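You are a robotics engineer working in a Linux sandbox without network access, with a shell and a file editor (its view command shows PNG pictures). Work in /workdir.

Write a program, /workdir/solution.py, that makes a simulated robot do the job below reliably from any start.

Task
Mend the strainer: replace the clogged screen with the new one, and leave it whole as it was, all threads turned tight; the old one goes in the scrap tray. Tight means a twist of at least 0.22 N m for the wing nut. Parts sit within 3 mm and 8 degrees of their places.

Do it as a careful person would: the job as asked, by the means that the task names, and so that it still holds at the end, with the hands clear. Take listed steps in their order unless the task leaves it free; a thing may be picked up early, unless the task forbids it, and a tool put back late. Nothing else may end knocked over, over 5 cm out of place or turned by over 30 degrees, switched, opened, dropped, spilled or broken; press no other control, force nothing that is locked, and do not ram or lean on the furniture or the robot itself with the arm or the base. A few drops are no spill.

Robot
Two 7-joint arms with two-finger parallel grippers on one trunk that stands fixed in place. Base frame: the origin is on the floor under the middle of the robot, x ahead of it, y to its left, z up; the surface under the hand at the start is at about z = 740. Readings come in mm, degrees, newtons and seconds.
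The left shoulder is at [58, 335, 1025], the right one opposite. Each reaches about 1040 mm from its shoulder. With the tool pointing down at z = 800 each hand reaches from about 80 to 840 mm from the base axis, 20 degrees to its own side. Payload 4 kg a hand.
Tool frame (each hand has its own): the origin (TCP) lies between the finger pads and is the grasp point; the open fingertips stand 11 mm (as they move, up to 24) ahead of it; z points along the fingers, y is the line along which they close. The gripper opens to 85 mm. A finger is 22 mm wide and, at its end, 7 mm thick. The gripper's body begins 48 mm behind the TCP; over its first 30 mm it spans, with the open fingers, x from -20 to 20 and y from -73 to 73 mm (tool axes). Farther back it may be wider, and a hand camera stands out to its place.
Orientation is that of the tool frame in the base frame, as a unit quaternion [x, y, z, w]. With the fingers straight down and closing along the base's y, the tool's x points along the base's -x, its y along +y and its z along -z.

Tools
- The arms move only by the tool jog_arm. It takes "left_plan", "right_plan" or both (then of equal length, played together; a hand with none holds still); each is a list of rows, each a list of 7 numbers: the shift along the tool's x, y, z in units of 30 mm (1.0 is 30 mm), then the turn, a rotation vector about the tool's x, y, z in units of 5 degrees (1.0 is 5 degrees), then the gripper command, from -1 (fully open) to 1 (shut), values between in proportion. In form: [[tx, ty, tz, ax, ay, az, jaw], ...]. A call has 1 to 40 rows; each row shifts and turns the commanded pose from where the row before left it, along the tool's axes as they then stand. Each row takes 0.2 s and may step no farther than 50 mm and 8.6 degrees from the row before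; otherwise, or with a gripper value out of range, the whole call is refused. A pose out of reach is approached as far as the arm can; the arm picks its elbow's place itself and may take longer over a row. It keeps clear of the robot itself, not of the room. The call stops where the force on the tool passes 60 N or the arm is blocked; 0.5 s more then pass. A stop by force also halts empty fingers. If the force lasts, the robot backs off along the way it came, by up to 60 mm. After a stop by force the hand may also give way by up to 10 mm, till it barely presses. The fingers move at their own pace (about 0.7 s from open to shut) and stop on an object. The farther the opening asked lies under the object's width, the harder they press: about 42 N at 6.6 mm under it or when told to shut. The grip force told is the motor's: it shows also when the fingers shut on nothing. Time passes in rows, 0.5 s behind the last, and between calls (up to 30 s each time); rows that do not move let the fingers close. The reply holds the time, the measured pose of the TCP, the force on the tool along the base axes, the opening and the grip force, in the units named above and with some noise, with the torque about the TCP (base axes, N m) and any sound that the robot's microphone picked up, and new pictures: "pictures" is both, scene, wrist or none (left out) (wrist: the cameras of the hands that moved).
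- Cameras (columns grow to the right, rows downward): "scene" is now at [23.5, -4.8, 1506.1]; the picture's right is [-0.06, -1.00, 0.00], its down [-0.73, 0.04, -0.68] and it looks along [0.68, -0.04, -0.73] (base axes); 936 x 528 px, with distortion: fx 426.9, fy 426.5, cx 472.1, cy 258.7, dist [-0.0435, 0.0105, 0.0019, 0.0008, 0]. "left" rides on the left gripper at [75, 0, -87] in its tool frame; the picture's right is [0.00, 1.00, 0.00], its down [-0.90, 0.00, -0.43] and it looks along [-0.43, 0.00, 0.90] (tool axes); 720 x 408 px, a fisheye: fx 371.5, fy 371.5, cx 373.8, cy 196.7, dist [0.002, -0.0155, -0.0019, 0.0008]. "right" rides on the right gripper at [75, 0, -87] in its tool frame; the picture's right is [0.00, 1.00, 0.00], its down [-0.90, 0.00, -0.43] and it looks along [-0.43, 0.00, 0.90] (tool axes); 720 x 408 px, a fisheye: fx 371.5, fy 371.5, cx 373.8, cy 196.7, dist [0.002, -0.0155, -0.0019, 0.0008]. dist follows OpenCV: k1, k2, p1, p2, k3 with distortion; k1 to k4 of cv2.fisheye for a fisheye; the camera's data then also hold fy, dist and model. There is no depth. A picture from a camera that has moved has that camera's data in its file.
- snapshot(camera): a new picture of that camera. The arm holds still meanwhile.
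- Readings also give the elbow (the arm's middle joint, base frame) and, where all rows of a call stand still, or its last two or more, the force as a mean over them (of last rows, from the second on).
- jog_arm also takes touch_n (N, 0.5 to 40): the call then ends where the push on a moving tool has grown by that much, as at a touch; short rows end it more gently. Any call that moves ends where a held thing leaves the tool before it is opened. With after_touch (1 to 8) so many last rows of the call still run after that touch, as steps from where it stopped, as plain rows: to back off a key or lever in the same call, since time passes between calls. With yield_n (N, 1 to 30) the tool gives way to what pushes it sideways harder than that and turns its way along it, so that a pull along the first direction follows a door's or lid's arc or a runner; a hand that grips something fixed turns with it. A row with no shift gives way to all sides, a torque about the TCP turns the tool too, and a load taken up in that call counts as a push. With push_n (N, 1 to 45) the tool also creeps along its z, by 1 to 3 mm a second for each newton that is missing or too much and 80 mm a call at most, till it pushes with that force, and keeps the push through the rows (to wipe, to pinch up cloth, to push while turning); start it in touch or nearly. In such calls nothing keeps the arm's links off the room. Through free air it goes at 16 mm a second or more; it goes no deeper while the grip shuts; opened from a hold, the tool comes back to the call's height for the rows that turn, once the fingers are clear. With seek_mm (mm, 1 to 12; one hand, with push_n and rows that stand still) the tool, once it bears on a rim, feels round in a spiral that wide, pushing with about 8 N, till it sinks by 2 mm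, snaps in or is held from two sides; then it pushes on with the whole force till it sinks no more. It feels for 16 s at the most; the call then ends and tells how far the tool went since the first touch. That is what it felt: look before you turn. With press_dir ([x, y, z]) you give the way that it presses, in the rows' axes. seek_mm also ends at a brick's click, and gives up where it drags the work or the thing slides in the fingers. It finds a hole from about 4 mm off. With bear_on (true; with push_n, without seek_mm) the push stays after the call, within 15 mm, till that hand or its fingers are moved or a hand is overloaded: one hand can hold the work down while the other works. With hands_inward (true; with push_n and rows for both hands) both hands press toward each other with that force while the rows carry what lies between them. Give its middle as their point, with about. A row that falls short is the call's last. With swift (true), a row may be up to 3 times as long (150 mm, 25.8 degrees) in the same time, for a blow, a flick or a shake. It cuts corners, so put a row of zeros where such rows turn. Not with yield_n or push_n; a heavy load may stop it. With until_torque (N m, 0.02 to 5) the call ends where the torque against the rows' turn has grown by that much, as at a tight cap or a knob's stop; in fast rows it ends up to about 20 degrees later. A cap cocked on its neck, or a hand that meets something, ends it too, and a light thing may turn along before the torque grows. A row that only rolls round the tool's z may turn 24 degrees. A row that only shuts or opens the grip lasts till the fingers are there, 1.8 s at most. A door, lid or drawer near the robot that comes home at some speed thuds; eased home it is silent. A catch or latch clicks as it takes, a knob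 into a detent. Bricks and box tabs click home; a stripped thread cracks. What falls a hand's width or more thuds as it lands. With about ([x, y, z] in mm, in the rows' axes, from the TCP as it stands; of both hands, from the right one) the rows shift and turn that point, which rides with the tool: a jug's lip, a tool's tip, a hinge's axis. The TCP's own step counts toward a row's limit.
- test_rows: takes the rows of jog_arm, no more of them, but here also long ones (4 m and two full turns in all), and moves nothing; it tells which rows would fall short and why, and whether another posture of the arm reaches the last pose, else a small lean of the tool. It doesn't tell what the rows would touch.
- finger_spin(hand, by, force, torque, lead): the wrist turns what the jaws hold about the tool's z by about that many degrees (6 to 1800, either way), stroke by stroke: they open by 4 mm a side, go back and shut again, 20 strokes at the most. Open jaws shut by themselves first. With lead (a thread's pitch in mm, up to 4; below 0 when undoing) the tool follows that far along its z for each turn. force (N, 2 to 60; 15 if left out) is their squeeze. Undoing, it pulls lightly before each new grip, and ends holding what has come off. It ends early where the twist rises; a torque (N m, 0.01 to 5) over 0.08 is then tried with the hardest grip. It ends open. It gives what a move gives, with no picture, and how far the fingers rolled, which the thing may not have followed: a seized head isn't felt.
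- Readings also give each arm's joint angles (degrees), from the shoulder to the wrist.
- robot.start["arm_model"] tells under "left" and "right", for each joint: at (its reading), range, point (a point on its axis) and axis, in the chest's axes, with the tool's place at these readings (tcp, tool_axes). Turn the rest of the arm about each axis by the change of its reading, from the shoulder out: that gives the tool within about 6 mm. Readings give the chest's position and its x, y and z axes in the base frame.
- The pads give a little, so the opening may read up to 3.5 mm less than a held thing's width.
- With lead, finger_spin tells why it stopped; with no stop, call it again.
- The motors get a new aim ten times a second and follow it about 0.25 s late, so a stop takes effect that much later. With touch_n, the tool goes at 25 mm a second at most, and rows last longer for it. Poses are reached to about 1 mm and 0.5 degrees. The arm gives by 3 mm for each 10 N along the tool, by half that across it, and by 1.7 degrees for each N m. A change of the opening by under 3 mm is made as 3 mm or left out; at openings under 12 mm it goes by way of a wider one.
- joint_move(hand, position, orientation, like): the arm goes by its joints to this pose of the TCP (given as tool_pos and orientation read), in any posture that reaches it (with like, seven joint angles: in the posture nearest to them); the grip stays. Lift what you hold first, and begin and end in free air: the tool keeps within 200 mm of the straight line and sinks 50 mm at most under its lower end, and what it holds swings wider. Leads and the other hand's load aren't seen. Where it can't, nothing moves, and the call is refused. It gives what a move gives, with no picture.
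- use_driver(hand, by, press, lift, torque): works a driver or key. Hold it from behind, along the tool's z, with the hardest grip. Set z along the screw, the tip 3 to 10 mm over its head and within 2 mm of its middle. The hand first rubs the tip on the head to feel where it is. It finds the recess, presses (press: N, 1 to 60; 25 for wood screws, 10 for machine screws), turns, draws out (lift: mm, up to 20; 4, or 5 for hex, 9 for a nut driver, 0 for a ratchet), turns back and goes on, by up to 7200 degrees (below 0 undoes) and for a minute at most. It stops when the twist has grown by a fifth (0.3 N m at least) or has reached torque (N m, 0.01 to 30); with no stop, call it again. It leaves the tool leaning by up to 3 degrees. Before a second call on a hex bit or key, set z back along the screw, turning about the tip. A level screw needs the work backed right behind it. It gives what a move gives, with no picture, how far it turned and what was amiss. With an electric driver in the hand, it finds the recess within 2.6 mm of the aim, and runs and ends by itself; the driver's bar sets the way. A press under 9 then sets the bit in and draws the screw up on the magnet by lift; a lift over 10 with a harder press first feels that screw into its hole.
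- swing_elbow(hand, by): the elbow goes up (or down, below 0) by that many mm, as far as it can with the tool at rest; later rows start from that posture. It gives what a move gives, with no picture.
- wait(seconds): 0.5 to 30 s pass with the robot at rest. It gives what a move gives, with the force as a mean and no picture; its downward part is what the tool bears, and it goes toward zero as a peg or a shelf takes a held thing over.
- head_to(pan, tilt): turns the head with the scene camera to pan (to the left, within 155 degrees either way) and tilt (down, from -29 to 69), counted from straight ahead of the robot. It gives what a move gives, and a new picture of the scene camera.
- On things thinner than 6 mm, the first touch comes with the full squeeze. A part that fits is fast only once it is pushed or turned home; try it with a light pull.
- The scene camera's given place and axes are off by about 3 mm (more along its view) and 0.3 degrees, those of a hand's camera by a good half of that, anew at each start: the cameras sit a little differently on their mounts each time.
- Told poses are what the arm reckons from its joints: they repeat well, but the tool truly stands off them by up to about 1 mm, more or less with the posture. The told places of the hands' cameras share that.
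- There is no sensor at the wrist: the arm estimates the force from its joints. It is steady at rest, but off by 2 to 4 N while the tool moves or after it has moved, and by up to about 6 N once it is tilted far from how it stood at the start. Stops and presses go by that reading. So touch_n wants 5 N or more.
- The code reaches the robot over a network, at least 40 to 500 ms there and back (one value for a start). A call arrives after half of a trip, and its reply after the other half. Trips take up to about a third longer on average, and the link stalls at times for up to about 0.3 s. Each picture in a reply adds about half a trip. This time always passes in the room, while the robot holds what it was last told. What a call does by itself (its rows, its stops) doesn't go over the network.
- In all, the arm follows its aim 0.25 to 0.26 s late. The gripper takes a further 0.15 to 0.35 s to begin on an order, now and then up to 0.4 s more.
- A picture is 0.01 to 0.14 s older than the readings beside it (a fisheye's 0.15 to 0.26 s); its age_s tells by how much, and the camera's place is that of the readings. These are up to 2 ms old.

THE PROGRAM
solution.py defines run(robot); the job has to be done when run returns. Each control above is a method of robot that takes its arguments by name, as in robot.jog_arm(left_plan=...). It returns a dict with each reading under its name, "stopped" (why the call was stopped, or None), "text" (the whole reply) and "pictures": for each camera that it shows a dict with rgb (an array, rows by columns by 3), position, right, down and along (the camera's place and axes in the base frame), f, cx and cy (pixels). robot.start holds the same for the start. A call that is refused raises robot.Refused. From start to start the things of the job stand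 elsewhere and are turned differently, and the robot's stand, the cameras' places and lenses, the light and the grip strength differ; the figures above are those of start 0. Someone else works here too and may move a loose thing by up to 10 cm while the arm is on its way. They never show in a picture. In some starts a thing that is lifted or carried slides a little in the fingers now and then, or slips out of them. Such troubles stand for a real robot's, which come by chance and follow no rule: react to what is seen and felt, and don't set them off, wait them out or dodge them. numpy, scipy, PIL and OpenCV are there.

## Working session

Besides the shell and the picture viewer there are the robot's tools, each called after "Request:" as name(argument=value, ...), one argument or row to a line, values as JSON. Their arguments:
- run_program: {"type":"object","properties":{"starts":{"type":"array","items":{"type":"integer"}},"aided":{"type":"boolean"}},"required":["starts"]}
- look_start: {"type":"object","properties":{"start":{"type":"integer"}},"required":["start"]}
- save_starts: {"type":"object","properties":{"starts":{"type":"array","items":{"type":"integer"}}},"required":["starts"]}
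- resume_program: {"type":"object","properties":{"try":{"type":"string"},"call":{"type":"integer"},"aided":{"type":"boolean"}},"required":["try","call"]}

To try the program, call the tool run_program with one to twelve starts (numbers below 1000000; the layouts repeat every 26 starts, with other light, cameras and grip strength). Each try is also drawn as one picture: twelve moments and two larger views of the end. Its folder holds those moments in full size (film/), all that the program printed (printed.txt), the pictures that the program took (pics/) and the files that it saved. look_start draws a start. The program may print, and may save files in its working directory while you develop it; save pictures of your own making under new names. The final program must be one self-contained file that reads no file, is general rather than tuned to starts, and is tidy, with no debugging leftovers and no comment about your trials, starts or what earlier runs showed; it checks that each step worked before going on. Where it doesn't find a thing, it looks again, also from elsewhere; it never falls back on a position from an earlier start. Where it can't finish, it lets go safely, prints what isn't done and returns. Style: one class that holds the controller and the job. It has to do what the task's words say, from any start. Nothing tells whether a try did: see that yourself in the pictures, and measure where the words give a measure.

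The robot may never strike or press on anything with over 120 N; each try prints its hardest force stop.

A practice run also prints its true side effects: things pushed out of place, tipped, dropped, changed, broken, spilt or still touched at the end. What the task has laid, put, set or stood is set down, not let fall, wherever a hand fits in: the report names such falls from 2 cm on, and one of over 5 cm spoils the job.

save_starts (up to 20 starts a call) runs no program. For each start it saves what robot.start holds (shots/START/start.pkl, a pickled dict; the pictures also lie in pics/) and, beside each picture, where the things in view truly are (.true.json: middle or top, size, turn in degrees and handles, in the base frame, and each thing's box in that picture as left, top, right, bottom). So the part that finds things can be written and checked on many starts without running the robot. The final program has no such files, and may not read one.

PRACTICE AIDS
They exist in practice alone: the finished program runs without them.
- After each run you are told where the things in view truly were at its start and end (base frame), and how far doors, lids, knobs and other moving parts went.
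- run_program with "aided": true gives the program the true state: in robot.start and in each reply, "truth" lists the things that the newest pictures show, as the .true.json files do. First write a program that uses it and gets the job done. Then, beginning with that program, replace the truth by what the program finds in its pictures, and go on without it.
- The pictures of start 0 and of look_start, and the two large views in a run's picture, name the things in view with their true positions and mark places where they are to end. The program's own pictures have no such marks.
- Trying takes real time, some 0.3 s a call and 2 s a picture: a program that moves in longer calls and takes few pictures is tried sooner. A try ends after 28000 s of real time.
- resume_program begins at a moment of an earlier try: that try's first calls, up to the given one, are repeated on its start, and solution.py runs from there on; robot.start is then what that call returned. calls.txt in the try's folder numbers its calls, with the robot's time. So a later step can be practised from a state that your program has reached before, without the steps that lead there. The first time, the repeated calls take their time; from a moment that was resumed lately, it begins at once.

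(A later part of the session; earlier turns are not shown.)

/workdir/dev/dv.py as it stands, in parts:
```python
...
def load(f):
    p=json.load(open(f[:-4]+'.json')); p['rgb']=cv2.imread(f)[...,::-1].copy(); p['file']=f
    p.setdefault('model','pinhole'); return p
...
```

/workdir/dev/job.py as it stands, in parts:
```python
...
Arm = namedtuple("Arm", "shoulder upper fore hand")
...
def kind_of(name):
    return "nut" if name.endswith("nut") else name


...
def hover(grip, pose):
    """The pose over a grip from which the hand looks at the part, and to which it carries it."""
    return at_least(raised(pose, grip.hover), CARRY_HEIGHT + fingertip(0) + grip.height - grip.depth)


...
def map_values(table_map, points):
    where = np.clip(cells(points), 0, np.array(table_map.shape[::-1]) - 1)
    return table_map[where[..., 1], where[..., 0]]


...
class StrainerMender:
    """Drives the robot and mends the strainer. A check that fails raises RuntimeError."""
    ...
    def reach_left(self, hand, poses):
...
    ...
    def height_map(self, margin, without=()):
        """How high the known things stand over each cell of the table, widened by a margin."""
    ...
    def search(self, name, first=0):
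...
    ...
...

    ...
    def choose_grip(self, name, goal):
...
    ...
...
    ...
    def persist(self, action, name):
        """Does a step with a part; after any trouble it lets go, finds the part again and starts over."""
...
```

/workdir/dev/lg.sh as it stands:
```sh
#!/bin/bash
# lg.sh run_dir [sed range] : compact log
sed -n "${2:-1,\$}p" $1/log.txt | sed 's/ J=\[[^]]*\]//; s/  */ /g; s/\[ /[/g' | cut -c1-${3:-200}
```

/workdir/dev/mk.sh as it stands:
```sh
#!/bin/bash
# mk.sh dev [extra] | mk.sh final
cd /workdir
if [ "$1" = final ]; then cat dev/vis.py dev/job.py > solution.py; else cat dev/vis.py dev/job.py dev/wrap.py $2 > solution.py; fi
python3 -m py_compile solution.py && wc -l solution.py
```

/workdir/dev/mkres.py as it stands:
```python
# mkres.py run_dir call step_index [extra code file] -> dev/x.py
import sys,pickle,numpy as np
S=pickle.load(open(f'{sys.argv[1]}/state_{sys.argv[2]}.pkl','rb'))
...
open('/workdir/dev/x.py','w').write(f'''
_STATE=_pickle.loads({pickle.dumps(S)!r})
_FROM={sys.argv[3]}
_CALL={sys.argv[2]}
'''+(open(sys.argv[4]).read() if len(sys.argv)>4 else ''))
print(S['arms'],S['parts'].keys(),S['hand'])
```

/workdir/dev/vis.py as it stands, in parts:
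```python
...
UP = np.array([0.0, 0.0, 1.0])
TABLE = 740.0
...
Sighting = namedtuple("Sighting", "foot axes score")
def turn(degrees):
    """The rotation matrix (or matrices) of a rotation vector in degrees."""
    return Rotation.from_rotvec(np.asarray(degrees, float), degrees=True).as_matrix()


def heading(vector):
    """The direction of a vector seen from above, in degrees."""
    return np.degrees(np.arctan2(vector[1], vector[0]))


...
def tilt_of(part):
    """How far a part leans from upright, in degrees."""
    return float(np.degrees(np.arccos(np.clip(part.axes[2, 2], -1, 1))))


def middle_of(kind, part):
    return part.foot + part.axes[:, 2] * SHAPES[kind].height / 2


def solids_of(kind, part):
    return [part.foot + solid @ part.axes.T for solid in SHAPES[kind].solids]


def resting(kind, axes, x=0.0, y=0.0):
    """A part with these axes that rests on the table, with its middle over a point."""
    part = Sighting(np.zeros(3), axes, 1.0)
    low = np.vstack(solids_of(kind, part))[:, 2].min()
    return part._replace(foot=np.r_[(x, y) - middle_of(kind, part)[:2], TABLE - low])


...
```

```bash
        """About how many mm each pose lies within what the elbow and the wrist allow."""
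        arm = self.arms[hand]
        tool = orientation(poses)[..., 2]
        line = poses[..., :3] - arm.hand * tool - arm.shoulder
        span = np.linalg.norm(line, axis=-1, keepdims=True)
        line /= span
        over = UP - line * line[..., 2:]
        cosine = np.clip((arm.fore ** 2 + span ** 2 - arm.upper ** 2) / (2 * arm.fore * span), -1, 1)
        forearm = cosine * line - np.sqrt(1 - cosine ** 2) * over / np.linalg.norm(over, axis=-1, keepdims=True)
        bend = np.degrees(np.arccos(np.clip((forearm * tool).sum(-1), -1, 1)))
        return np.min([arm.upper + arm.fore - span[..., 0], span[..., 0] - FOLDED_ARM, 5 * (WRIST_BEND - bend)], axis=0)

    def height_map(self, margin, without=()):
        """How high the known things stand over each cell of the table, widened by a margin."""
        things = [(BASE, self.base)] if self.base else []
        things += [(TRAY if name == "tray" else SHAPES[kind_of(name)].solids, part)
                   for name, part in self.parts.items() if name not in without]
        solids = [part.foot + solid @ part.axes.T for own, part in things for solid in own]
        heights = np.full((900, 600), TABLE, np.float32)
        for solid in sorted(solids, key=lambda solid: solid[:, 2].max()):
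            cv2.fillConvexPoly(heights, cv2.convexHull(cells(solid)), float(solid[:, 2].max()))
        size = 2 * int(margin / CELL) + 1
        return cv2.dilate(heights, cv2.getStructuringElement(cv2.MORPH_ELLIPSE, (size, size)))

    def travel(self, goal):
        """Goes to a pose by the lowest way in reach that keeps the hand and its load clear of everything."""
        start = self.aim[self.hand] = self.measured()
        points = hand_points(self.opening[self.hand])
        if self.held:
            points = np.vstack([points] + solids_of(kind_of(self.held.name), self.held.part))
        heights = np.maximum(self.height_map(10, [self.held.name] if self.held else []) + 8, CARRY_HEIGHT)
        detours = [[[], [np.r_[min(pose[0], 520), pose[1:]]], [np.r_[np.clip(pose[0], 420, 520), pose[1:4], 0, 0]]]
                   for pose in (start, goal)]
        routes = []
        for first, second in itertools.product(*detours):
            stops, route = first + second, [start]
            for begin, end in zip([start] + stops, stops + [goal]):
                height = lowest(heights, points, np.linspace(begin, end, 60)).max()
                route += [at_least(begin, height), at_least(end, height)]
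            route.append(goal)
            spare = self.reach_left(self.hand, np.linspace(route[:-1], route[1:], 20).reshape(-1, 6)).min()
            routes.append((100 * max(0, 3 - spare) + 15 * len(stops) + max(pose[2] for pose in route[1:]), route))
        rows = []
        for pose in min(routes, key=lambda entry: entry[0])[1][1:]:
            if np.abs(pose - self.aim[self.hand]).max() > 0.01:
                rows += self.rows_to(pose, 25.0 if self.held else 40.0) + self.still()
        self.jog(rows)

    def park(self):
        goal = np.r_[300, 430 * SIDES[self.hand], 1080, self.aim[self.hand][3], 0, 0]
        if np.abs(self.measured() - goal).max() > 8:
            self.travel(goal)

    def use(self, hand):
        if hand != self.hand:
            self.park()
            self.hand = hand

    def use_nearer(self, point):
        self.use("left" if point[1] > 0 else "right")

    # Seeing

    def look(self):
        """A picture from the hand in use, placed by the tool's readings and the calibrated mount."""
        pic = dict(self.robot.snapshot(camera=self.hand)["pictures"][self.hand])
        pose = self.measured()
        place, axes = self.mount[self.hand]
        pic["position"] = pose[:3] + orientation(pose) @ place
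        pic["right"], pic["down"], pic["along"] = axes @ orientation(pose).T
        return pic

    def overview(self):
        pic = dict(self.robot.snapshot(camera="scene")["pictures"]["scene"])
        pic["position"] = pic["position"] + self.scene_bias
        return pic

    def calibrate(self):
        """Finds where the hand's camera really sits from how it sees the pads."""
        self.jog(self.rows_gripping(FULLY_OPEN))
        for x, y, pitch in ((400, 300, -15), (380, 200, -20), (450, 350, 0)):
            self.travel(np.r_[x, y * SIDES[self.hand], 1000, 0, pitch, 0])
            pic, pose = self.look(), self.measured()

            def match(grid):
                strokes = pose[:3] + (pad_strokes() - 0.6 * grid[:, None, None]) @ orientation(pose).T
                return edge_match(pic, slopes(pic, "bright"), strokes, 1)

            steps, score = climb(match, (9, 8, 11), 9)
            if score > 0.6:
                place, axes = self.mount[self.hand]
                self.mount[self.hand] = (place + 0.6 * steps, axes)
                return
        raise RuntimeError(f"the {self.hand} camera could not be calibrated")

    def views(self, around, first=0):
        """Pictures of the table, one after another: from the head and from the hands at several places."""
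        for offset in VIEWPOINTS[first:] + VIEWPOINTS[:first]:
            if offset is None:
                self.park()
                yield self.overview()
            else:
                x, y = np.clip(around[:2] + offset, (300, -420), (620, 420))
                self.use_nearer((x, y))
                self.travel(np.r_[x, y, 1040, 0, 10 if x > 540 else 0, 0])
                yield self.look()

    def without_lookalikes(self, pic, kind):
        """The picture with the other known yellow things painted out, if a yellow thing is sought."""
        for name, part in self.parts.items():
            if SHAPES[kind].tint == SHAPES[kind_of(name)].tint == "yellow":
                corners = np.vstack(solids_of(kind_of(name), part))
                pic = blanked(pic, (corners[:, None] + block(*[(-8, 8)] * 3)).reshape(-1, 3))
        return pic

    def sight(self, pic, name, reach, margin=0.0, spin=12):
        """Fits a part near where it is thought to be, and notes what is found."""
        part, kind = self.parts[name], kind_of(name)
        seen = fit(pic, kind, part, level(reach, max(reach / 10, 1)) + spins(spin * shows_spin(kind, part), 4, UP))
        if seen.score < SHAPES[kind].likely + margin:
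            return None
        self.parts[name] = seen
        return seen

    def sight_seated(self, pic, name):
        """Sees how high a part is over its seat and how it is turned, and notes what is found."""
        seat, kind = self.seats[name], kind_of(name)
        half = min(GRIPS[kind].lead, 48) / 2
        ways = shifts(half + 2, 1, UP) + shifts(1, 1, pic["right"]) + spins({"nut": 90, "housing": 6}.get(kind, 0), 6, UP)
        seen = fit(pic, kind, seat._replace(foot=seat.foot + half * UP), ways)
        if seen.score < SHAPES[kind].likely:
            return None
        self.parts[name] = seen
        return seen

    def find_tray(self):
        self.parts.pop("tray", None)
        for pic in self.views(np.mean(WORK_AREA, 1)):
            for seen in scan(self.without_lookalikes(pic, "tray"), "tray", rests_of("tray", [0]), WORK_AREA)[:1]:
                if seen.score > FOUND:
                    self.parts["tray"] = seen
                    return
        raise RuntimeError("the tray was not found")

    def find_strainer(self):
        """Finds two nuts a stud spacing apart, then measures each from near."""
        rests = [rest._replace(foot=rest.foot + SEAT_HEIGHT["nut"] * UP) for rest in rests_of("nut", [0])]
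        for pic in self.views(np.mean(WORK_AREA, 1)):
            nuts = scan(self.without_lookalikes(pic, "nut"), "nut", rests, WORK_AREA)
            pairs = [(first, second) for first, second in itertools.combinations(nuts, 2)
                     if abs(np.linalg.norm(first.foot - second.foot) - 2 * STUD_OFFSET) < 7 and second.score > 0.45]
            if pairs:
                left, right = sorted(max(pairs, key=lambda pair: pair[1].score), key=lambda nut: -nut.foot[1])
                known = dict(self.parts)
                self.note_strainer(left, right)
                if self.measure_nut("right nut") and self.measure_nut("left nut"):
                    self.note_strainer(self.parts["left nut"], self.parts["right nut"])
                    if pic["model"] != "fisheye":
                        self.scene_bias = np.r_[(self.base.foot - (left.foot + right.foot) / 2)[:2], 0]
                    return
                self.parts = known
        raise RuntimeError("the strainer was not found")

    def note_strainer(self, left, right):
        foot = np.r_[(left.foot + right.foot)[:2] / 2, TABLE]
        self.base = Sighting(foot, turn(heading(left.foot - right.foot) * UP), 1.0)
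        self.seats = {name: self.base._replace(foot=foot + SEAT_HEIGHT[name] * UP)
                      for name in ("housing", "ring", "old screen", "new screen")}
        self.seats.update({"left nut": left, "right nut": right})
        self.parts.update({name: seat for name, seat in self.seats.items() if name != "new screen"})

    def measure_nut(self, name):
        """Looks at a seated nut from well above it, then from just above it."""
        for above, reach, spin in ((75, 30, 24), (38, 5, 12)):
            self.use_nearer(self.parts[name].foot)
            self.nut_hands[name] = self.hand
            self.jog(self.rows_gripping(GRIPS["nut"].open))
            pose = grip_pose(GRIPS["nut"], self.parts[name].foot + above * UP, WING_YAW[self.hand], (0, 0))
            self.travel(self.leaned(pose, pose[2] + 10))
            if not self.sight(self.look(), name, reach, SURE, spin):
                return False
        return True

    def leaned(self, pose, height):
        """An upright pose, leaned just enough for the arm to reach that height over it."""
        outward = turn(-pose[3] * UP)[:2, :2] @ (pose[:2] - self.arms[self.hand].shoulder[:2])
        for lean in np.arange(0, 40, 0.2):
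            tilt = lean * outward / np.linalg.norm(outward)
            if self.reach_left(self.hand, np.r_[pose[:2], height, pose[3], tilt]) > 5:
                break
        return np.r_[pose[:4], tilt]

    def look_closely(self, point, distance):
        """A picture of a point from about so far, from a side where nothing hides it."""
        self.use_nearer(point)
        self.jog(self.rows_gripping(FULLY_OPEN))
        heights = self.height_map(10)
        views = []
        for yaw, pitch in itertools.product(yaws_of(self.hand, 0, 45), (-30, -15, 0, 15, 30, 45)):
            pose = np.r_[point, yaw, pitch, 0]
            pose[:3] -= distance * orientation(pose)[:, 2]
            rise = lowest(np.maximum(heights + 8, CARRY_HEIGHT - 40), hand_points(FULLY_OPEN), pose[None])[0] - pose[2]
            pose = raised(pose, max(0.0, rise))
            ray = np.linspace(point, pose[:3] + orientation(pose) @ self.mount[self.hand][0], 30)[3:]
            hidden = (map_values(heights, ray) > ray[:, 2]).any()
            barred = self.reach_left(self.hand, raised(pose, 30)) < 10
            views.append((BARRED * barred + 200 * hidden + 2 * max(0.0, rise) + 0.2 * abs(yaw) + abs(pitch - 15), pose))
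        self.travel(min(views, key=lambda view: view[0])[1])
        return self.look()

    def loose_parts(self, pic, kind, area):
        """What looks like a part on the table and is no other known thing, the likeliest first."""
        heights = self.height_map(4)
        found = scan(self.without_lookalikes(pic, kind), kind, rests_of(kind, SHAPES[kind].tilts), area, loose=True)
        return [seen for seen in found if map_values(heights, middle_of(kind, seen)) < TABLE + 20]

    def examine(self, name, rough):
        """Looks at a place from near, and notes how the part stands or lies there, if it does."""
        kind = kind_of(name)
        self.parts.pop(name, None)
        middle, size = middle_of(kind, rough), SHAPES[kind].height
        pic = self.look_closely(middle, 125 + 0.5 * size)
        for seen in self.loose_parts(pic, kind, middle[:2, None] + np.array([-1, 1]) * (60 if size > 20 else 30))[:1]:
            seen = loosen(pic, kind, seen)
            if seen.score > FOUND:
                self.parts[name] = seen
                return True
        return False

    def back_on_seat(self, name):
        """Looks whether a part that was lost near its seat is on it."""
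        kind, seat = kind_of(name), self.seats[name]
        self.jog(self.rows_gripping(GRIPS[kind].open))
        pose = grip_pose(GRIPS[kind], seat.foot, nearest(heading(seat.axes[:, 0]), self.aim[self.hand][3], 180), (0, 0))
        pose = raised(np.r_[pose[:3], WING_YAW[self.hand], 0, 0], 45)
        self.parts[name] = seat
        self.travel(self.leaned(pose, pose[2] + 40))
        del self.parts[name]
        return self.sight_seated(self.look(), name)

    def search(self, name, first=0):
        """Finds a part anew, on its seat or anywhere on the table."""
        kind = kind_of(name)
        last = self.parts.pop(name, None)
        if last and last.foot[2] > TABLE + 40 and np.linalg.norm((last.foot - self.seats[name].foot)[:2]) < 100:
            if self.back_on_seat(name):
                return
        for pic in self.views(last.foot if last else np.mean(WORK_AREA, 1), first):
            tried = []
            for rough in self.loose_parts(pic, kind, TABLE_AREA):
                middle = middle_of(kind, rough)
                if rough.score > 0.4 and len(tried) < 2 and all(np.linalg.norm(middle - other) > 50 for other in tried):
                    if self.examine(name, rough):
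                        return
                    tried.append(middle)
        raise RuntimeError(f"the {name} was not found")

    def on_strainer(self, name):
        return self.parts[name].foot[2] > TABLE + 40 and self.stands(name)

    def stands(self, name):
        return tilt_of(self.parts[name]) < 8

    def in_tray(self, name):
        tray, part = self.parts["tray"], self.parts[name]
        corners = (np.vstack(solids_of(kind_of(name), part)) - tray.foot) @ tray.axes
        return corners[:, 2].min() < 12 and (np.abs(corners[:, :2]) < (78, 58)).all()

    def rise_over_seat(self, name):
        return self.parts[name].foot[2] - self.seats[name].foot[2]

    # Choosing grips and places

    def free_spot(self, name):
        """A bare place on the near side of the table where a part can wait."""
        kind, source = kind_of(name), self.parts[name]
        taken = (self.height_map(0, [name]) > TABLE).astype(np.uint8)
        room = CELL * cv2.distanceTransform(1 - taken, cv2.DIST_L2, 5)
        spots = block(np.arange(390, 540, 10), self.base.foot[1] + np.arange(-260, 261, 10), [TABLE])
        wanted = max(SHAPES[kind].radius, 0 if self.stands(name) else SHAPES[kind].height / 2) + 85
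        cost = 5 * np.maximum(0, wanted - map_values(room, spots)) + np.linalg.norm(spots - source.foot, axis=1)
        return resting(kind, source.axes, *spots[np.argmin(cost), :2])

    def pose_costs(self, hand, grip, poses, maps, slack=1.0):
        """What it costs to have the open fingers at each pose, by the room round them and the arm's reach."""
        spare = np.minimum(*self.reach_left(hand, np.array([poses, [hover(grip, pose) for pose in poses]])))
        tight, roomy = (lowest(heights, hand_points(grip.open), poses) > poses[:, 2] + slack for heights in maps)
        return BARRED * tight + 60 * roomy + BARRED * (spare < 5) + np.maximum(0, 30 - spare)

    def choose_grip(self, name, goal):
        """The hand, its pose at an upright part and its yaw at a goal that suit best; None if there are none."""
        kind, grip = kind_of(name), GRIPS[kind_of(name)]
        maps = [self.height_map(margin, [name]) for margin in (4, 14)]
        if kind == "nut":
            hand = self.nut_hands[name]
            self.use(hand)
            ways = [(hand, self.stud_pose(name, WING_YAW[hand] + WING_LAG)[4:])]
        else:
            pitches = {"housing": (-20, -25), "ring": (0, -5, -10)}.get(kind, (0, -10, -20, -30))
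            ways = [(hand, (pitch, 0)) for hand in SIDES for pitch in pitches]
        choices = []
        for hand, tilt in ways:
            lag, period = WING_LAG * (kind == "nut"), 15 if SHAPES[kind].round else 180
            begins, ends = (np.array([grip_pose(grip, place.foot, yaw, tilt)
                                      for yaw in yaws_of(hand, heading(place.axes[:, 0]) + lag, period)])
                            for place in (self.parts[name], goal))
            first, second = (self.pose_costs(hand, grip, poses, maps) for poses in (begins, ends))
            yaws, final_yaws = begins[:, 3:4], ends[:, 3]
            if kind == "nut":
                final_yaws, second = np.array([WING_YAW[hand] + WING_LAG]), 0.0
            cost = (first[:, None] + second + 0.1 * np.abs(yaws - final_yaws) + 0.02 * np.abs(yaws)
                    + 0.5 * abs(tilt[0]) + 5 * (hand != self.hand))
            i, j = np.unravel_index(np.argmin(cost), cost.shape)
            choices.append((cost[i, j], hand, begins[i], final_yaws[j]))
        cost, *choice = min(choices, key=lambda entry: entry[0])
        return choice if cost < BARRED else None

    def regrips(self, name):
        """The ways in which a hand can take a part as it stands or lies, each with its cost."""
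        kind, part = kind_of(name), self.parts[name]
        maps = [self.height_map(4), self.height_map(12, [name])]
        for hand, (grip, angles) in itertools.product(SIDES, REGRIPS[kind]):
            period = 180 if shows_spin(kind, part) else 30
            yaws = np.concatenate([yaws_of(hand, heading(part.axes[:, 0]) + angle, period) for angle in angles])
            poses = np.array([regrip_pose(kind, grip, part, yaw, pitch)
                              for yaw in yaws for pitch in range(PITCH_RANGE[0], PITCH_RANGE[1] + 1, 10)])
            for pose, cost in zip(poses, self.pose_costs(hand, grip, poses, maps)):
                if cost < BARRED:
                    yield cost + 0.5 * abs(pose[4]) + 5 * (hand != self.hand), hand, grip, pose

    def choose_shift(self, name):
        """How to bring a part into the open, turned as near to upright as one grip can turn it."""
        kind, part = kind_of(name), self.parts[name]
        spot = middle_of(kind, self.free_spot(name))
        maps = [self.height_map(margin, [name]) for margin in (4, 14)]
        tilt = tilt_of(part)
        most = min(tilt, PITCH_RANGE[1] - PITCH_RANGE[0]) if tilt < 135 else tilt - 90
        choices = []
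        for cost, hand, grip, pose in self.regrips(name):
            held = in_tool(pose, part)
            for change in {0.0, most, -most}:
                angles = [(yaw, pose[4] + change, 0) for yaw in yaws_of(hand, pose[3], 30)]
                goals = [resting(kind, orientation(np.r_[spot, own]) @ held.axes, *spot[:2]) for own in angles]
                if PITCH_RANGE[0] - 2 <= pose[4] + change <= PITCH_RANGE[1] + 2 and tilt_of(goals[0]) < tilt - abs(change) + 8:
                    ends = np.array([carrying(held, goal.foot, own) for goal, own in zip(goals, angles)])
                    pointing_away = np.array([goal.axes[0, 2] for goal in goals])
                    costs = (cost + self.pose_costs(hand, grip, ends, maps, 8.0) + 0.1 * np.abs(ends[:, 3] - pose[3])
                             + 40 * pointing_away)
                    best = np.argmin(costs)
                    if costs[best] < BARRED - 100:
                        choices.append((costs[best] + 3 * tilt_of(goals[best]), hand, grip, pose, goals[best], angles[best]))
        if not choices:
            raise RuntimeError("no grip reaches it")
        return min(choices, key=lambda entry: entry[0])[1:]

    # Picking and placing

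    def take(self, name, grip, pose, margin=0.0):
        """Brings the fingers round a part, looking at it twice on the way, then grips and lifts it."""
        expected = self.parts[name]

        def target():
            part = self.parts[name]
            change = part.axes @ expected.axes.T
            return np.r_[part.foot + change @ (pose[:3] - expected.foot), pose[3] + heading(change[:, 0]), pose[4:]]

        self.jog(self.rows_gripping(grip.open))
        self.travel(hover(grip, pose))
        if not self.sight(self.look(), name, 5 if self.on_strainer(name) else 20, margin + SURE):
            raise RuntimeError("it is not where it was")
        self.jog(self.rows_to(np.r_[target()[:2], self.aim[self.hand][2], target()[3:]]) + self.still())
        if self.settle(target(), 5, touch_n=8) or not self.sight(self.look(), name, 4, margin):
            raise RuntimeError("the fingers did not get round it")
        self.settle(target())
        self.jog(self.rows_gripping(grip.shut) + self.still())
        self.note_held(name, grip, self.parts[name])
        self.lift()

    def fetch(self, name, goal):
        """Picks a part up by its usual grip, first standing it up in the open if need be, and brings it over a goal."""
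        for _ in range(MAX_SHIFTS):
            choice = self.choose_grip(name, goal) if self.stands(name) else None
            if choice:
                hand, pose, final_yaw = choice
                self.use(hand)
                self.take(name, GRIPS[kind_of(name)], pose)
                self.bring(goal, (final_yaw, *pose[4:]))
                return
            if self.on_strainer(name):
                break
            self.shift(name)
        raise RuntimeError("no grip reaches it")

    def shift(self, name):
        hand, grip, pose, goal, angles = self.choose_shift(name)
        self.use(hand)
        self.take(name, grip, pose, -0.15)
        self.bring(goal, angles)
        self.lay(goal)
        if not self.examine(name, self.parts[name]):
            raise RuntimeError("it is not seen where it was laid")

    def note_held(self, name, grip, part):
        self.held = Load(name, grip, in_tool(self.measured(), part))

    def held_part(self):
        """Where the part in the hand is, by the tool's readings."""
        pose, part = self.measured(), self.held.part
        return Sighting(pose[:3] + orientation(pose) @ part.foot, orientation(pose) @ part.axes, part.score)

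    def holding(self):
        return bool(self.held) and abs(self.width() - self.held.grip.width) < 3.5

    def check_held(self):
        if not self.holding():
            raise RuntimeError("it is not in the fingers")

    def lift(self):
        self.check_held()
        self.jog(self.rows_to(raised(self.aim[self.hand], self.held.grip.lead), 5))
        self.check_held()

    def measure_held(self, pic):
        """Sees how far the part has slid in the fingers."""
        kind, part = kind_of(self.held.name), self.held_part()
        closing = orientation(self.measured())[:, 1]
        seen = fit(pic, kind, part, shifts(10, 1, UP) + shifts(1, 1, closing) + spins(6 * shows_spin(kind, part), 2, UP))
        if seen.score < SHAPES[kind].likely:
            raise RuntimeError("it is not seen in the fingers")
        self.note_held(self.held.name, self.held.grip, seen)

    def placing_pose(self, goal, square=False):
        """The pose that puts the held part on a goal and along its axis; if square, also turned as the goal is."""
        pose, part = self.measured(), self.held_part()
        change = swing(part.axes[:, 2], goal.axes[:, 2]).as_matrix()
        if square:
            change = turn(nearest(heading(goal.axes[:, 0]) - heading(part.axes[:, 0]), 0, 180) * UP) @ change
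        return as_pose(goal.foot - change @ (part.foot - pose[:3]), change @ orientation(pose), pose[3])

    def bring(self, goal, angles):
        """Carries the held part to just over a goal."""
        self.travel(hover(self.held.grip, carrying(self.held.part, goal.foot, angles)))
        self.check_held()

    def lower(self, pose, stages):
        """Lowers the held part by touch, by way of these heights; tells how far over the pose it ended."""
        touch, beyond = self.held.grip.touch, 0.5 if self.held.name == "ring" else 6
        self.jog(self.rows_to(np.r_[pose[:2], self.aim[self.hand][2], pose[3:]]) + self.still())
        if not any(self.settle(raised(pose, above), 5, touch_n=touch) for above in stages):
            self.jog(self.rows_to(raised(pose, -beyond), 2) + self.still(), touch_n=touch)
        return self.measured()[2] - pose[2]

    def release(self, goal):
        """Opens the fingers and draws them back till they are a little higher."""
        (name, grip, _), part, pose = self.held, self.held_part(), self.aim[self.hand]
        axes = swing(part.axes[:, 2], goal.axes[:, 2]).as_matrix() @ part.axes
        self.parts[name] = Sighting(np.r_[part.foot[:2], goal.foot[2]], axes, part.score)
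        self.held = None
        tool = orientation(pose)[:, 2]
        self.jog(self.rows_gripping(grip.open) + self.still()
                 + self.rows_to(np.r_[pose[:3] + 30 * tool / tool[2], pose[3:]], 10) + self.still())

    def lay(self, goal):
        """Lowers the held part onto the table or into the tray, and lets go."""
        pose = self.placing_pose(goal)
        if all(self.lower(pose, [10]) > 14 for _ in range(2)):
            raise RuntimeError("something is in its way")
        self.release(goal)

    def set_down(self, goal):
        """Stands the held part on the table or in the tray, and sees that it stands."""
        name = self.held.name
        self.lay(goal)
        if not self.sight(self.look(), name, 6):
            raise RuntimeError("it is not seen where it was set down")

    def insert(self, goal):
        """Lowers the held part onto its seat, feeling round if it lands high, and sees that it sits."""
        name, lead = self.held.name, self.held.grip.lead
        height = self.aim[self.hand][2]
        for nudge in NUDGES:
            pic = self.look()
            self.measure_held(pic)
            if name == "ring" and self.sight(pic, "new screen", 3):
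                goal = goal._replace(foot=np.r_[self.parts["new screen"].foot[:2], goal.foot[2]])
            pose = self.placing_pose(goal, name == "housing") + np.r_[nudge, 0, 0, 0, 0]
            if self.lower(pose, [lead, 48] if lead > 48 else [lead]) < 5:
                break
            self.jog(self.rows_to(at_least(self.aim[self.hand], height), 5) + self.still())
            self.check_held()
        else:
            raise RuntimeError("it does not go down onto its seat")
        self.release(goal)
        seen = self.sight_seated(self.look(), name)
        if not seen or seen.foot[2] > goal.foot[2] + 3:
            raise RuntimeError("it is not seen on its seat")

    def let_go(self):
        """Leaves the hand empty and clear, setting down what it still holds."""
        if self.held:
            self.parts[self.held.name] = self.held_part()
        for carry in (True, False):
            if self.holding():
                with contextlib.suppress(RuntimeError):
                    if carry:
                        spot = self.free_spot(self.held.name)
                        self.bring(spot, self.aim[self.hand][3:])
                        self.lay(spot)
                    else:
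                        part = self.held_part()
                        self.lower(self.placing_pose(resting(kind_of(self.held.name), part.axes, *part.foot[:2])), [10])
        opening = (self.held.grip if self.held else GRIPS["nut"]).open
        self.held = None
        self.jog(self.rows_gripping(max(self.opening[self.hand], opening)))
        if self.aim[self.hand][2] < 950:
            self.jog(self.rows_to(raised(self.aim[self.hand], 30), 10) + self.still())

    # The wing nuts

    def stud_pose(self, name, yaw, foot=None):
        """The grip on a nut that is on its stud, with the lean that this stud needs."""
        seat = self.seats[name].foot
        tilt = self.leaned(np.r_[seat, yaw, 0, 0], seat[2] + 60)[4:]
        return grip_pose(GRIPS["nut"], seat if foot is None else foot, yaw, tilt)

    def reach_nut(self, name, yaw):
        """Brings the open fingers down round a nut on its stud, and sees it there."""
        self.use(self.nut_hands[name])
        self.jog(self.rows_gripping(GRIPS["nut"].open))
        pose = self.stud_pose(name, yaw, self.parts[name].foot)
        self.travel(at_least(pose, self.seats[name].foot[2] + 58))
        if self.settle(pose, 5, touch_n=8):
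            raise RuntimeError("the fingers did not get round it")
        return self.read_nut(name)

    def read_nut(self, name):
        if not self.sight_seated(self.look(), name):
            raise RuntimeError("it is not seen on its stud")
        return self.parts[name]

    def grip_nut(self, name, yaw):
        """Rolls the open fingers to a yaw and centres them on the nut; gives the rows that grip it."""
        self.jog(self.rows_rolling(yaw))
        self.settle(self.stud_pose(name, yaw, self.parts[name].foot))
        return self.rows_gripping(GRIPS["nut"].shut)

    def unscrew(self, name):
        """Turns a nut up by half turns till a light pull lifts it."""
        home = WING_YAW[self.nut_hands[name]]
        nut = self.reach_nut(name, home + WING_LAG)
        for _ in range(MAX_STROKES):
            wings = nearest(heading(nut.axes[:, 0]), home + 60, 180)
            self.jog(self.grip_nut(name, wings + WING_LAG) + self.rows_rolling(home + 180 + WING_LAG) + self.still())
            before, stroke_end = self.measured(), self.aim[self.hand]
            rise = min(self.rise_over_seat(name) + THREAD_PITCH * (home + 180 - wings) / 360, THREAD_LENGTH)
            self.note_held(name, GRIPS["nut"], Sighting(self.seats[name].foot + rise * UP, turn(home * UP), nut.score))
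            self.jog(self.rows_to(raised(stroke_end, 4)) + self.still())
            if self.measured()[2] - before[2] > 1:
                self.lift()
                return
            self.held = None
            self.jog(self.rows_to(stroke_end) + self.still() + self.rows_gripping(GRIPS["nut"].open)
                     + self.rows_rolling(home + WING_LAG) + self.still())
            nut = self.read_nut(name)
        raise RuntimeError("it does not come off")

    def tighten(self, name):
        """Turns a nut down by half turns till it is seated and its wings push back."""
        home = WING_YAW[self.nut_hands[name]]
        nut = self.reach_nut(name, home - WING_LAG)
        for stroke in range(MAX_STROKES):
            wings = nearest(heading(nut.axes[:, 0]), home + 120, 180)
            rise = self.rise_over_seat(name)
            if stroke > 6 and rise > THREAD_LENGTH - 1:
                self.set_aside(name)
                raise RuntimeError("it does not take the thread")
            self.jog(self.grip_nut(name, wings - WING_LAG) + self.rows_to(raised(self.aim[self.hand], -1.2 * (rise > 2)))
                     + self.rows_rolling(wings - WING_LAG - 8))
            stopped = self.jog(self.rows_rolling(home - WING_LAG, 22.5 if rise > 2.5 else 8), until_torque=TIGHT_TORQUE)
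            stop_yaw = self.measured()[3]
            self.jog(self.rows_gripping(GRIPS["nut"].open) + self.rows_rolling(home - WING_LAG) + self.still())
            nut = self.read_nut(name)
            wings_bore = nearest(heading(nut.axes[:, 0]) - stop_yaw, 20, 180) > WING_LAG + 7
            if stopped and wings_bore and self.rise_over_seat(name) < 2:
                return
        raise RuntimeError("it does not turn tight")

    # The job

    def prepare(self):
        for hand in ("right", "left"):
            self.hand = hand
            self.calibrate()
            self.park()
        self.state.update(self.robot.head_to(pan=3, tilt=52))
        self.find_tray()
        self.find_strainer()
        self.find_tray()
        self.search("new screen")

    def set_aside(self, name):
        if self.on_strainer(name):
            spot = self.free_spot(name)
            if kind_of(name) == "nut":
                self.unscrew(name)
                self.bring(spot, (WING_YAW[self.hand] + WING_LAG, *self.aim[self.hand][4:]))
            else:
                self.fetch(name, spot)
            self.set_down(spot)
        for _ in range(MAX_SHIFTS):
            if not self.stands(name):
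                self.shift(name)

    def tray_floor(self):
        return self.parts["tray"]._replace(foot=self.parts["tray"].foot + TRAY_FLOOR * UP)

    def scrap(self, name):
        if "tray" not in self.parts:
            self.find_tray()
        if not self.in_tray(name):
            self.fetch(name, self.tray_floor())
            if not self.sight(self.look(), "tray", 20, spin=8):
                del self.parts["tray"]
                raise RuntimeError("the tray is not where it was")
            self.set_down(self.tray_floor())

    def install(self, name, rise=0.0):
        if not self.on_strainer(name) or self.rise_over_seat(name) > rise + 3:
            goal = self.seats[name]._replace(foot=self.seats[name].foot + rise * UP)
            self.fetch(name, goal)
            self.insert(goal)

    def fasten(self, name):
        self.install(name, THREAD_LENGTH)
        self.tighten(name)

    def persist(self, action, name):
        """Does a step with a part; after any trouble it lets go, finds the part again and starts over."""
        for attempt in range(ATTEMPTS):
            try:
                if attempt:
                    self.search(name, attempt // 3)
                return action(name)
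            except RuntimeError as trouble:
                print(f"Trouble with the {name}: {trouble}.")
                self.let_go()
        raise RuntimeError(f"the {name} could not be handled")

    def steps(self):
        return [*(("set aside", self.set_aside, name) for name in (*NUTS, "housing", "ring")),
                ("scrap", self.scrap, "old screen"),
                *(("fit", self.install, name) for name in ("new screen", "ring", "housing")),
                *((words, self.fasten, name) for words in ("screw on", "retighten") for name in NUTS)]

    def mend(self):
        steps = self.steps()
        try:
            self.prepare()
            while steps:
                self.persist(*steps[0][1:])
                del steps[0]
        except (RuntimeError, self.robot.Refused) as trouble:
            print(f"Stopped: {trouble}. Not done: {', '.join(f'{words} the {name}' for words, _, name in steps)}.")
        self.park()


def run(robot):
    StrainerMender(robot).mend()
E
sed -i 's/^import itertools/import contextlib\nimport itertools/' dev/vis.py
python3 - <<'E'
s=open('dev/job.py').read()
s=s.replace('''        pose = grip_pose(GRIPS[kind], seat.foot, nearest(heading(seat.axes[:, 0]), self.aim[self.hand][3], 180), (0, 0))
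        pose = raised(np.r_[pose[:3], WING_YAW[self.hand], 0, 0], 45)
''','''        pose = grip_pose(GRIPS[kind], seat.foot + 45 * UP, WING_YAW[self.hand], (0, 0))
''')
open('dev/job.py','w').write(s)
s=open('dev/wrap.py').read()
def rep(a,b):
    global s
    assert s.count(a)==1,(s.count(a),a)
    s=s.replace(a,b)
rep('''    def g(pic, kind, foot, axes, ways, fine=True):
        s = f(pic, kind, foot, axes, ways, fine); who = _sys._getframe(1).f_code.co_name
        if who not in ('scan', '<genexpr>'):''','''    def g(pic, kind, part, ways, fine=True):
        s = f(pic, kind, part, ways, fine); who = _sys._getframe(1).f_code.co_name; foot, axes = part[:2]
        if who not in ('scan', '<genexpr>', 'loosen'):''')
rep('''tilt={np.degrees(s.axes[:2, 2])} {_truth(kind, s.foot)}")''','''tilt={tilt_of(s):.0f} mid={middle_of(kind, s)} {_truth(kind, s.foot)}")''')
rep('''    def g(pic, kind, *a):
        r = f(pic, kind, *a); print('SCAN pic', pic.get('n'), kind, *[f"{s.score:.2f}@{s.foot.round()}" for s in r[:4]]); return r
    return g
scan = _scanlog(scan)''','''    def g(pic, kind, rests, area, **k):
        r = f(pic, kind, rests, area, **k); sh = []
        for s in r:
            if not any(alike(s, o) for o in sh): sh.append(s)
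        print('SCAN pic', _TR['n'], kind, *[f"{s.score:.2f}*{surround(pic, kind, s):.2f}@{middle_of(kind, s).round().astype(int)}t{tilt_of(s):.0f}h{heading(s.axes[:, 0]):.0f}" for s in sh[:4]], _truth(kind, r[0].foot) if r else '')
        _TR['scans'].append((_TR['n'], {k: pic[k] for k in CAMERA_DATA}, kind, np.array(area), [tuple(s) for s in r], _TR['t']))
        return r
    return g
scan = _scanlog(scan)
def _loosenlog(f):
    def g(pic, kind, part):
        s = f(pic, kind, part)
        if s is not part: print(f"LOOSE {kind} {part.score:.2f}->{s.score:.2f} mid={middle_of(kind, s)} tilt={tilt_of(s):.0f} x={s.axes[:, 0] * 10}")
        return s
    return g
loosen = _loosenlog(loosen)''')
rep('''class _Dev(StrainerMender):
    pass
''','''_DROPS = {}
class _Dev(StrainerMender):
    def jog(s, rows, **guard):
        fr = _sys._getframe(1); names = []
        while fr: names.append(fr.f_code.co_name); fr = fr.f_back
        if s.held and names[0] == 'travel' and 'let_go' not in names and 'shift' not in names:
            key = (s.held.name, [n for n in ('install', 'set_aside', 'scrap') if n in names or n == 'scrap'][0])
            if _DROPS.get(key):
                k = max(1, int(_DROPS[key].pop(0) * len(rows))); print('DROP', key, k, len(rows))
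                s.opening[s.hand] = max(s.held.grip.open, 60)
                StrainerMender.jog(s, rows[:k] + [r[:6] + [s.jaw()] for r in rows[k:k + 4]] + s.still())
                s.aim[s.hand] = s.measured(near=s.yaw_by_wrist(s.hand))
                raise RuntimeError('practice drop')
        return StrainerMender.jog(s, rows, **guard)
''')
rep("fr = _sys._getframe(2); who =","fr = _sys._getframe(3); fr = fr.f_back if fr.f_code.co_name == '<genexpr>' else fr; who =")
rep("if n in ('choose_grip', 'free_spot'): print('   ->', r if n == 'choose_grip' else r.foot)",
"""if n in ('choose_grip', 'free_spot'): print('   ->', r if n == 'choose_grip' else r.foot)
        if n == 'choose_shift': print('   ->', r[0], r[1].width, r[2], r[3].foot, round(tilt_of(r[3])), np.array(r[4]))""")
rep("for k, v in vars(s).items() if k not in ('robot', 'state', 'steps')}","for k, v in vars(s).items() if k not in ('robot', 'state', 'steps', 'prepare')}")
rep("tuple(b) if isinstance(b, Sighting) else b","tuple(b) if isinstance(b, tuple) else b")
rep("search choose_grip free_spot pick bring set_down insert persist unscrew tighten let_go stand_up","search examine back_on_seat choose_grip choose_shift free_spot take bring lay insert persist unscrew tighten let_go shift")
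rep("_TR['fits'] = []","_TR['fits'] = []; _TR['scans'] = []")
rep("m.base = Sighting(*m.base);","m.arms = {h: Arm(*a) for h, a in m.arms.items()}; m.prepare = lambda: None; m.base = Sighting(*m.base);")
rep("_pickle.dump(_TR['fits'], open('fits.pkl', 'wb'));","_pickle.dump(_TR['fits'], open('fits.pkl', 'wb')); _pickle.dump(_TR['scans'], open('scans.pkl', 'wb'));")
rep("""print('\\n'.join([l[:110] for l in L if l.startswith(('Stopped', 'Trouble', 'Traceback')) or 'Error' in l][:5]))""",
"""print('\\n'.join([l[:90] for l in L if l.startswith(('Stopped', 'Trouble', 'Traceback')) and 'practice drop' not in l or 'Error' in l][:4]))""")
open('dev/wrap.py','w').write(s)
s=open('dev/mkres.py').read()
a=s.index("if 'arms' not in S"); b=s.index("open('/workdir/dev/x.py'")
s=s[:a]+"S['arms']={h:(a if len(a)==4 else (a[0],420.8,a[1]-420.8,a[2])) for h,a in S['arms'].items()}\nfor n in sys.argv[5:]: S['parts'][n.split('=')[0]]=(np.array(eval(n.split('=')[1]),float),np.eye(3),1.)\n"+s[b:]
open('dev/mkres.py','w').write(s)
E
dev/mk.sh final; python3 - <<'E'
import pickle,numpy as np
st=pickle.load(open('/workdir/shots/0/start.pkl','rb')); m=st['arm_model']['left']; j=np.array(m['point']); print(np.linalg.norm(np.diff(np.vstack([j[1::2],m['tcp']]),axis=0),axis=1))
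E
```

```text
1257 solution.py
[420.8129632  314.46824959 309.50027464]
```

```bash
cd /workdir; cat > dev/t_p.py <<'E'
import pickle,numpy as np,sys,time,collections
exec(open('/workdir/dev/vis.py').read()); exec(open('/workdir/dev/job.py').read())
np.set_printoptions(precision=0,suppress=True,linewidth=200)
def mender(run,call):
    S=pickle.load(open(f'/workdir/runs/{run}/state_{call}.pkl','rb')); m=StrainerMender.__new__(StrainerMender); vars(m).update(S)
    m.arms={h:Arm(*(a if len(a)==4 else (a[0],420.8,314.5,a[2]))) for h,a in m.arms.items()}
    for d in(m.parts,m.seats): d.update({k:Sighting(*v) for k,v in d.items()})
    m.base=Sighting(*m.base); m.use=lambda h:setattr(m,'hand',h); return m
if __name__=='__main__':
    rng=np.random.default_rng(0)
    for name,tilt,call,spread in (('left nut',118,118,130),('left nut',0,118,130),('housing',90,232,110),('new screen',90,273,130),('ring',0,251,130)):
        m=mender('021_start104',call); kind=kind_of(name); C=collections.Counter(); t=time.time(); bad=[]
        if name=='left nut': m.parts.pop(name)
        H=m.height_map(0,[name])
        while sum(C.values())<int(sys.argv[1]):
            xy=m.base.foot[:2]+(-70,40)+rng.normal(0,spread,2); p=resting(kind,turn(rng.uniform(0,360)*UP)@turn((tilt,0,0)),*xy)
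            if xy[0]<280 or map_values(H,np.vstack(solids_of(kind,p))).max()>TABLE: continue
            m.parts[name]=p; seq=''
            for k in range(4):
                if m.stands(name) and m.choose_grip(name,m.seats[name]): break
                try: hand,grip,pose,goal,ang=m.choose_shift(name)
                except RuntimeError: seq+='X'; bad.append((middle_of(kind,m.parts[name])[:2]-m.base.foot[:2],round(heading(m.parts[name].axes[:,0])))); break
                seq+='U' if tilt_of(goal)<25 and not m.stands(name) else 's'
                m.parts[name]=goal if tilt_of(goal)>25 else resting(kind,turn(heading(goal.axes[:,0])*UP),*goal.foot[:2])
            C[seq]+=1
        print(name,tilt,dict(C),round(time.time()-t),*bad,flush=True)
E
cd dev; python3 t_p.py 40
```

```text
Traceback (most recent call last):
  File "/workdir/dev/t_p.py", line 21, in <module>
    try: hand,grip,pose,goal,ang=m.choose_shift(name)
                                 ~~~~~~~~~~~~~~^^^^^^
  File "<string>", line 612, in choose_shift
  File "<string>", line 600, in regrips
  File "<string>", line 559, in pose_costs
  File "<string>", line 277, in reach_left
  File "<string>", line 73, in orientation
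  File "<string>", line 20, in turn
  File "scipy/spatial/transform/_rotation.pyx", line 1280, in scipy.spatial.transform._rotation.Rotation.from_rotvec
ValueError: Expected `rot_vec` to have shape (3,) or (N, 3), got (2, 22, 3)
```

```bash
cd /workdir; python3 - <<'E'
s=open('dev/job.py').read()
s=s.replace("spare = np.minimum(*self.reach_left(hand, np.array([poses, [hover(grip, pose) for pose in poses]])))","spare = np.minimum(self.reach_left(hand, poses), self.reach_left(hand, np.array([hover(grip, pose) for pose in poses])))")
open('dev/job.py','w').write(s)
E
cd dev; python3 t_p.py 40
```

```text
left nut 118 {'U': 22, 'sU': 17, 'X': 1} 21 (array([-55.,  74.]), -161)
left nut 0 {'': 26, 's': 10, 'X': 4} 2 (array([71., 33.]), -82) (array([-71., -33.]), 25) (array([99., -5.]), -31) (array([ 69., -80.]), -76)
housing 90 {'U': 28, 'X': 4, 'sU': 8} 5 (array([-111.,   47.]), -76) (array([-30., 127.]), 143) (array([142., 247.]), 0) (array([131.,  72.]), -177)
new screen 90 {'ssss': 1, 'sU': 17, 'U': 14, 'X': 8} 7 (array([-183.,   95.]), -113) (array([  32., -135.]), 128) (array([ 30., 351.]), 88) (array([ 81., -91.]), -50) (array([-90.,  58.]), 55) (array([-149.,  219.]), 72) (array([99., -5.]), -16) (array([ 93., -83.]), -156)
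ring 0 {'': 30, 'X': 5, 's': 5} 2 (array([84., -5.]), -5) (array([-83., -49.]), -82) (array([-69.,  14.]), 127) (array([-70.,  30.]), 108) (array([-78.,  38.]), 76)
```

```bash
cd /workdir; cat > dev/e12.py <<'E'
def _test(m):
    m.search('right nut'); m.persist(m.set_aside,'right nut')
E
python3 dev/mkres.py runs/021_start105 196 2 dev/e12.py >/dev/null; dev/mk.sh dev dev/x.py
```

```text
1371 solution.py
```

Request:
resume_program(
  try="021_start105",
  call=196,
  aided=true,
)

```text
start 105: the program ran to its end; ended at 453 s after 25 calls; force stops 0; side effects: none; picture: runs/023_start105/film.png
truly, at the start (base frame, mm): new screen middle [502.0, 215.0, 783.0], turned 39.0 degrees; strainer housing middle [630.0, -10.0, 847.0], turned -90.0 degrees; wing nut middle [630.0, 52.0, 914.0], turned -90.0 degrees; wing nut middle [630.0, -72.0, 914.0], turned -90.0 degrees; scrap tray top [684.0, -151.0, 744.0], turned -163.0 degrees; scrap tray middle [684.0, -151.0, 757.0], turned -163.0 degrees
truly, at the end (base frame, mm): new screen middle [502.0, 215.0, 783.0], turned 39.0 degrees; strainer housing middle [630.0, -10.0, 847.0], turned -90.0 degrees; wing nut middle [480.0, 59.0, 752.0], turned -90.0 degrees; wing nut middle [394.0, -33.0, 752.0], turned 42.0 degrees; scrap tray top [684.0, -151.0, 744.0], turned -163.0 degrees; scrap tray middle [684.0, -151.0, 757.0], turned -163.0 degrees
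```

```bash
cd /workdir; dev/lg.sh $(ls -d runs/* | tail -1) 1,70 250
```

```text
== 0 search right nut
AT #197 new screen [502.0, 215.0, 783.0] yaw 39.0 tilt 0
AT #197 wing nut [480.0, 59.0, 752.0] yaw -90.0 tilt 0
AT #197 wing nut [349.0, 58.0, 748.0] yaw 8.0 tilt 118
AT #197 strainer housing [630.0, -10.0, 847.0] yaw -90.0 tilt 0
SCAN pic 1 nut 0.72*1.00@[345 50 751]t118h-172 0.68*1.00@[343 50 750]t90h-174 0.56*1.00@[351 52 750]t90h-145 0.55*1.00@[338 50 758]t180h148 T=[349.0, 58.0, 748.0] z[734.0, 762.0] yaw 8.0 tilt 118
== 0 examine right nut
 #198 396.2 look_closely<examine l1 [300.6 430.7 1078.1 105.3 0. 0.3] d=[0.6 0.7 -1.9 0. ] F=[0.1, -0.3, 0.1] Tz=0.11 w=85.2 g=0.1 
 #199 400.3 travel<look_closely l17 [310.9 49.8 877.5 -0.1 14.8 -0.1] d=[0.1 -0.2 0. -0.1] F=[0.6, 0.9, -0.9] Tz=-0.14 w=85.2 g=0.0 
AT #200 scrap tray [684.0, -151.0, 757.0] yaw -163.0 tilt 0
SCAN pic 2 nut 0.75*1.00@[350 53 751]t118h-171 0.62*0.98@[348 52 750]t90h-171 0.43*0.92@[346 52 758]t180h151 0.38*0.94@[356 60 750]t90h-133 T=[349.0, 58.0, 748.0] z[734.0, 762.0] yaw 8.0 tilt 118
== 400.3 persist set_aside right nut
== 400.3 shift right nut
== 400.3 choose_shift right nut
== 400.3 free_spot right nut
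 -> [390.8 -36.4 753.8]
 -> right 43.5 [347.7 68.5 765.4 -81.4 40. 0. ] [391.2 -32.6 742.9] 18 [-51.4 -60. 0. ]
 #201 406.4 travel<park l12 [298. 430.2 1080.1 0.1 0.3 -0.1] d=[-2. 0.2 0.1 0.1] F=[-0.6, -0.3, -0.7] Tz=-0.03 w=85.2 g=0.0 
== 406.4 take right nut
 #202 407.8 take<g r1 [300.4 -429.4 1079.8 -254.8 -0.2 0.1] d=[0.4 0.6 -0.2 0.1] F=[0.0, -0.6, 1.7] Tz=0.1 w=62.4 g=0.1 
 #203 414.1 travel<take r28 [348.4 69.2 897.7 -81.5 40. 0.2] d=[0.7 0.7 1.9 -0.1] F=[1.0, 1.0, 0.8] Tz=0.03 w=62.4 g=0.1 
FIT sight<take pic3 nut 0.55 foot=[349.6 46.2 753.8] d=[-1.3 -1.2 0. ] hd=-171.7 tilt=118 mid=[348.8 51.5 750.9] T=[349.0, 58.0, 748.0] z[734.0, 762.0] yaw 8.0 tilt 118
 #205 415.4 take<g r2 [347.3 67.9 898. -81.8 40. 0.1] d=[0.8 0.6 2.2 -0.1] F=[0.6, 1.1, -0.4] Tz=-0.03 w=62.4 g=0.0 
 #206 421.6 settle<take r28 [347.2 68. 767.6 -81.8 40. 0.1] d=[0.7 0.7 2.2 -0.1] F=[2.7, 0.2, 0.4] Tz=0.0 w=62.4 g=0.0 
 #207 422.6 settle<take r2 [347.1 68. 766.5 -81.8 40. 0.1] d=[0.6 0.7 1.1 -0.1] F=[2.7, 0.5, 0.4] Tz=0.02 w=62.4 g=0.2 
 #208 423.6 settle<take r2 [346.3 67.1 765.5 -81.8 40. 0.1] d=[-0.2 -0.2 0.1 -0.1] F=[1.2, 2.0, -0.1] Tz=0.1 w=62.4 g=0.1 
FIT sight<take pic4 nut 0.56 foot=[349.6 47.3 753.8] d=[0. 1.1 0. ] hd=-171.7 tilt=118 mid=[348.8 52.6 750.9] T=[349.0, 58.0, 748.0] z[734.0, 762.0] yaw 8.0 tilt 118
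 #210 424.9 settle<take r2 [346.4 68. 765.5 -81.8 40. 0.1] d=[-0.1 -0.4 0.1 -0.1] F=[1.6, 1.3, -1.4] Tz=-0.02 w=62.4 g=0.1 
 #211 427.0 take<g r2 [346.3 68. 765.6 -81.8 40. 0.1] d=[-0.2 -0.4 0.2 -0.1] F=[1.4, 1.3, -1.3] Tz=0.01 w=44.0 g=39.5 
 #212 428.4 lift<take r4 [346.4 67.9 781.6 -81.8 40. 0.1] d=[-0.1 -0.5 0.2 -0.1] F=[1.2, -0.1, -2.0] Tz=-0.18 w=44.0 g=39.4 
== 428.4 bring
 #213 433.8 travel<bring r24 [400.9 -44.5 895.3 -51.5 -60. 0. ] d=[0.4 0.2 -0.5 -0.1] F=[1.3, 0.1, 2.3] Tz=0.2 w=44.0 g=39.3 
== 433.8 lay
 #214 434.8 lower<<genexpr> r2 [400.9 -44.5 895.3 -51.5 -60. 0. ] d=[0.4 0.2 -0.5 0.1] F=[1.7, -0.2, 2.3] Tz=0.19 w=44.0 g=39.8 
 #215 440.6 settle<<genexpr> r26 [399.8 -43.9 771. -51.5 -60. 0. ] d=[-0.7 0.8 -0.5 0.1] F=[0.7, 0.7, 1.5] Tz=0.25 w=44.0 g=39.2 
 #216 441.6 settle<<genexpr> r2 [400.9 -44.9 771.1 -51.5 -60. 0. ] d=[0.4 -0.2 -0.4 0.1] F=[1.4, 2.3, 0.5] Tz=0.37 w=44.0 g=39.7 
 #217 443.6 lower<<genexpr> r9 [400.7 -44.3 762.8 -51.5 -60.1 0.1] d=[0.2 0.4 7.3 0.1] F=[0.6, 1.2, 3.5] Tz=0.22 w=44.0 g=40.1 
 #218 446.6 release<lay r10 [433. -85.2 793.2 -51.5 -60. 0.1] d=[-0.2 -0.1 0.4 0. ] F=[0.8, 0.7, 1.4] Tz=0.0 w=62.0 g=0.1 
== 446.6 examine right nut
 #219 447.8 look_closely<examine r1 [433. -85.2 793.1 -51.5 -60. 0.1] d=[-0.2 -0.1 0.3 0. ] F=[0.8, 0.6, 1.5] Tz=0.01 w=85.2 g=0.1 
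 #220 453.1 travel<look_closely r23 [356.5 -31.2 875.4 0. 14.8 0. ] d=[0.2 -0.5 0.2 0. ] F=[3.1, 0.4, -0.5] Tz=0.14 w=85.2 g=0.2 
AT #221 wing nut [394.0, -33.0, 752.0] yaw 42.0 tilt 0
SCAN pic 5 nut 0.70*1.00@[392 -35 746]t0h41 0.38*1.00@[403 -35 758]t180h48 0.38*0.97@[395 -28 751]t118h43 0.37*1.00@[390 -35 750]t90h65 T=[394.0, -33.0, 752.0] z[740.0, 764.0] yaw 42.0 tilt 0
STATE 221
```

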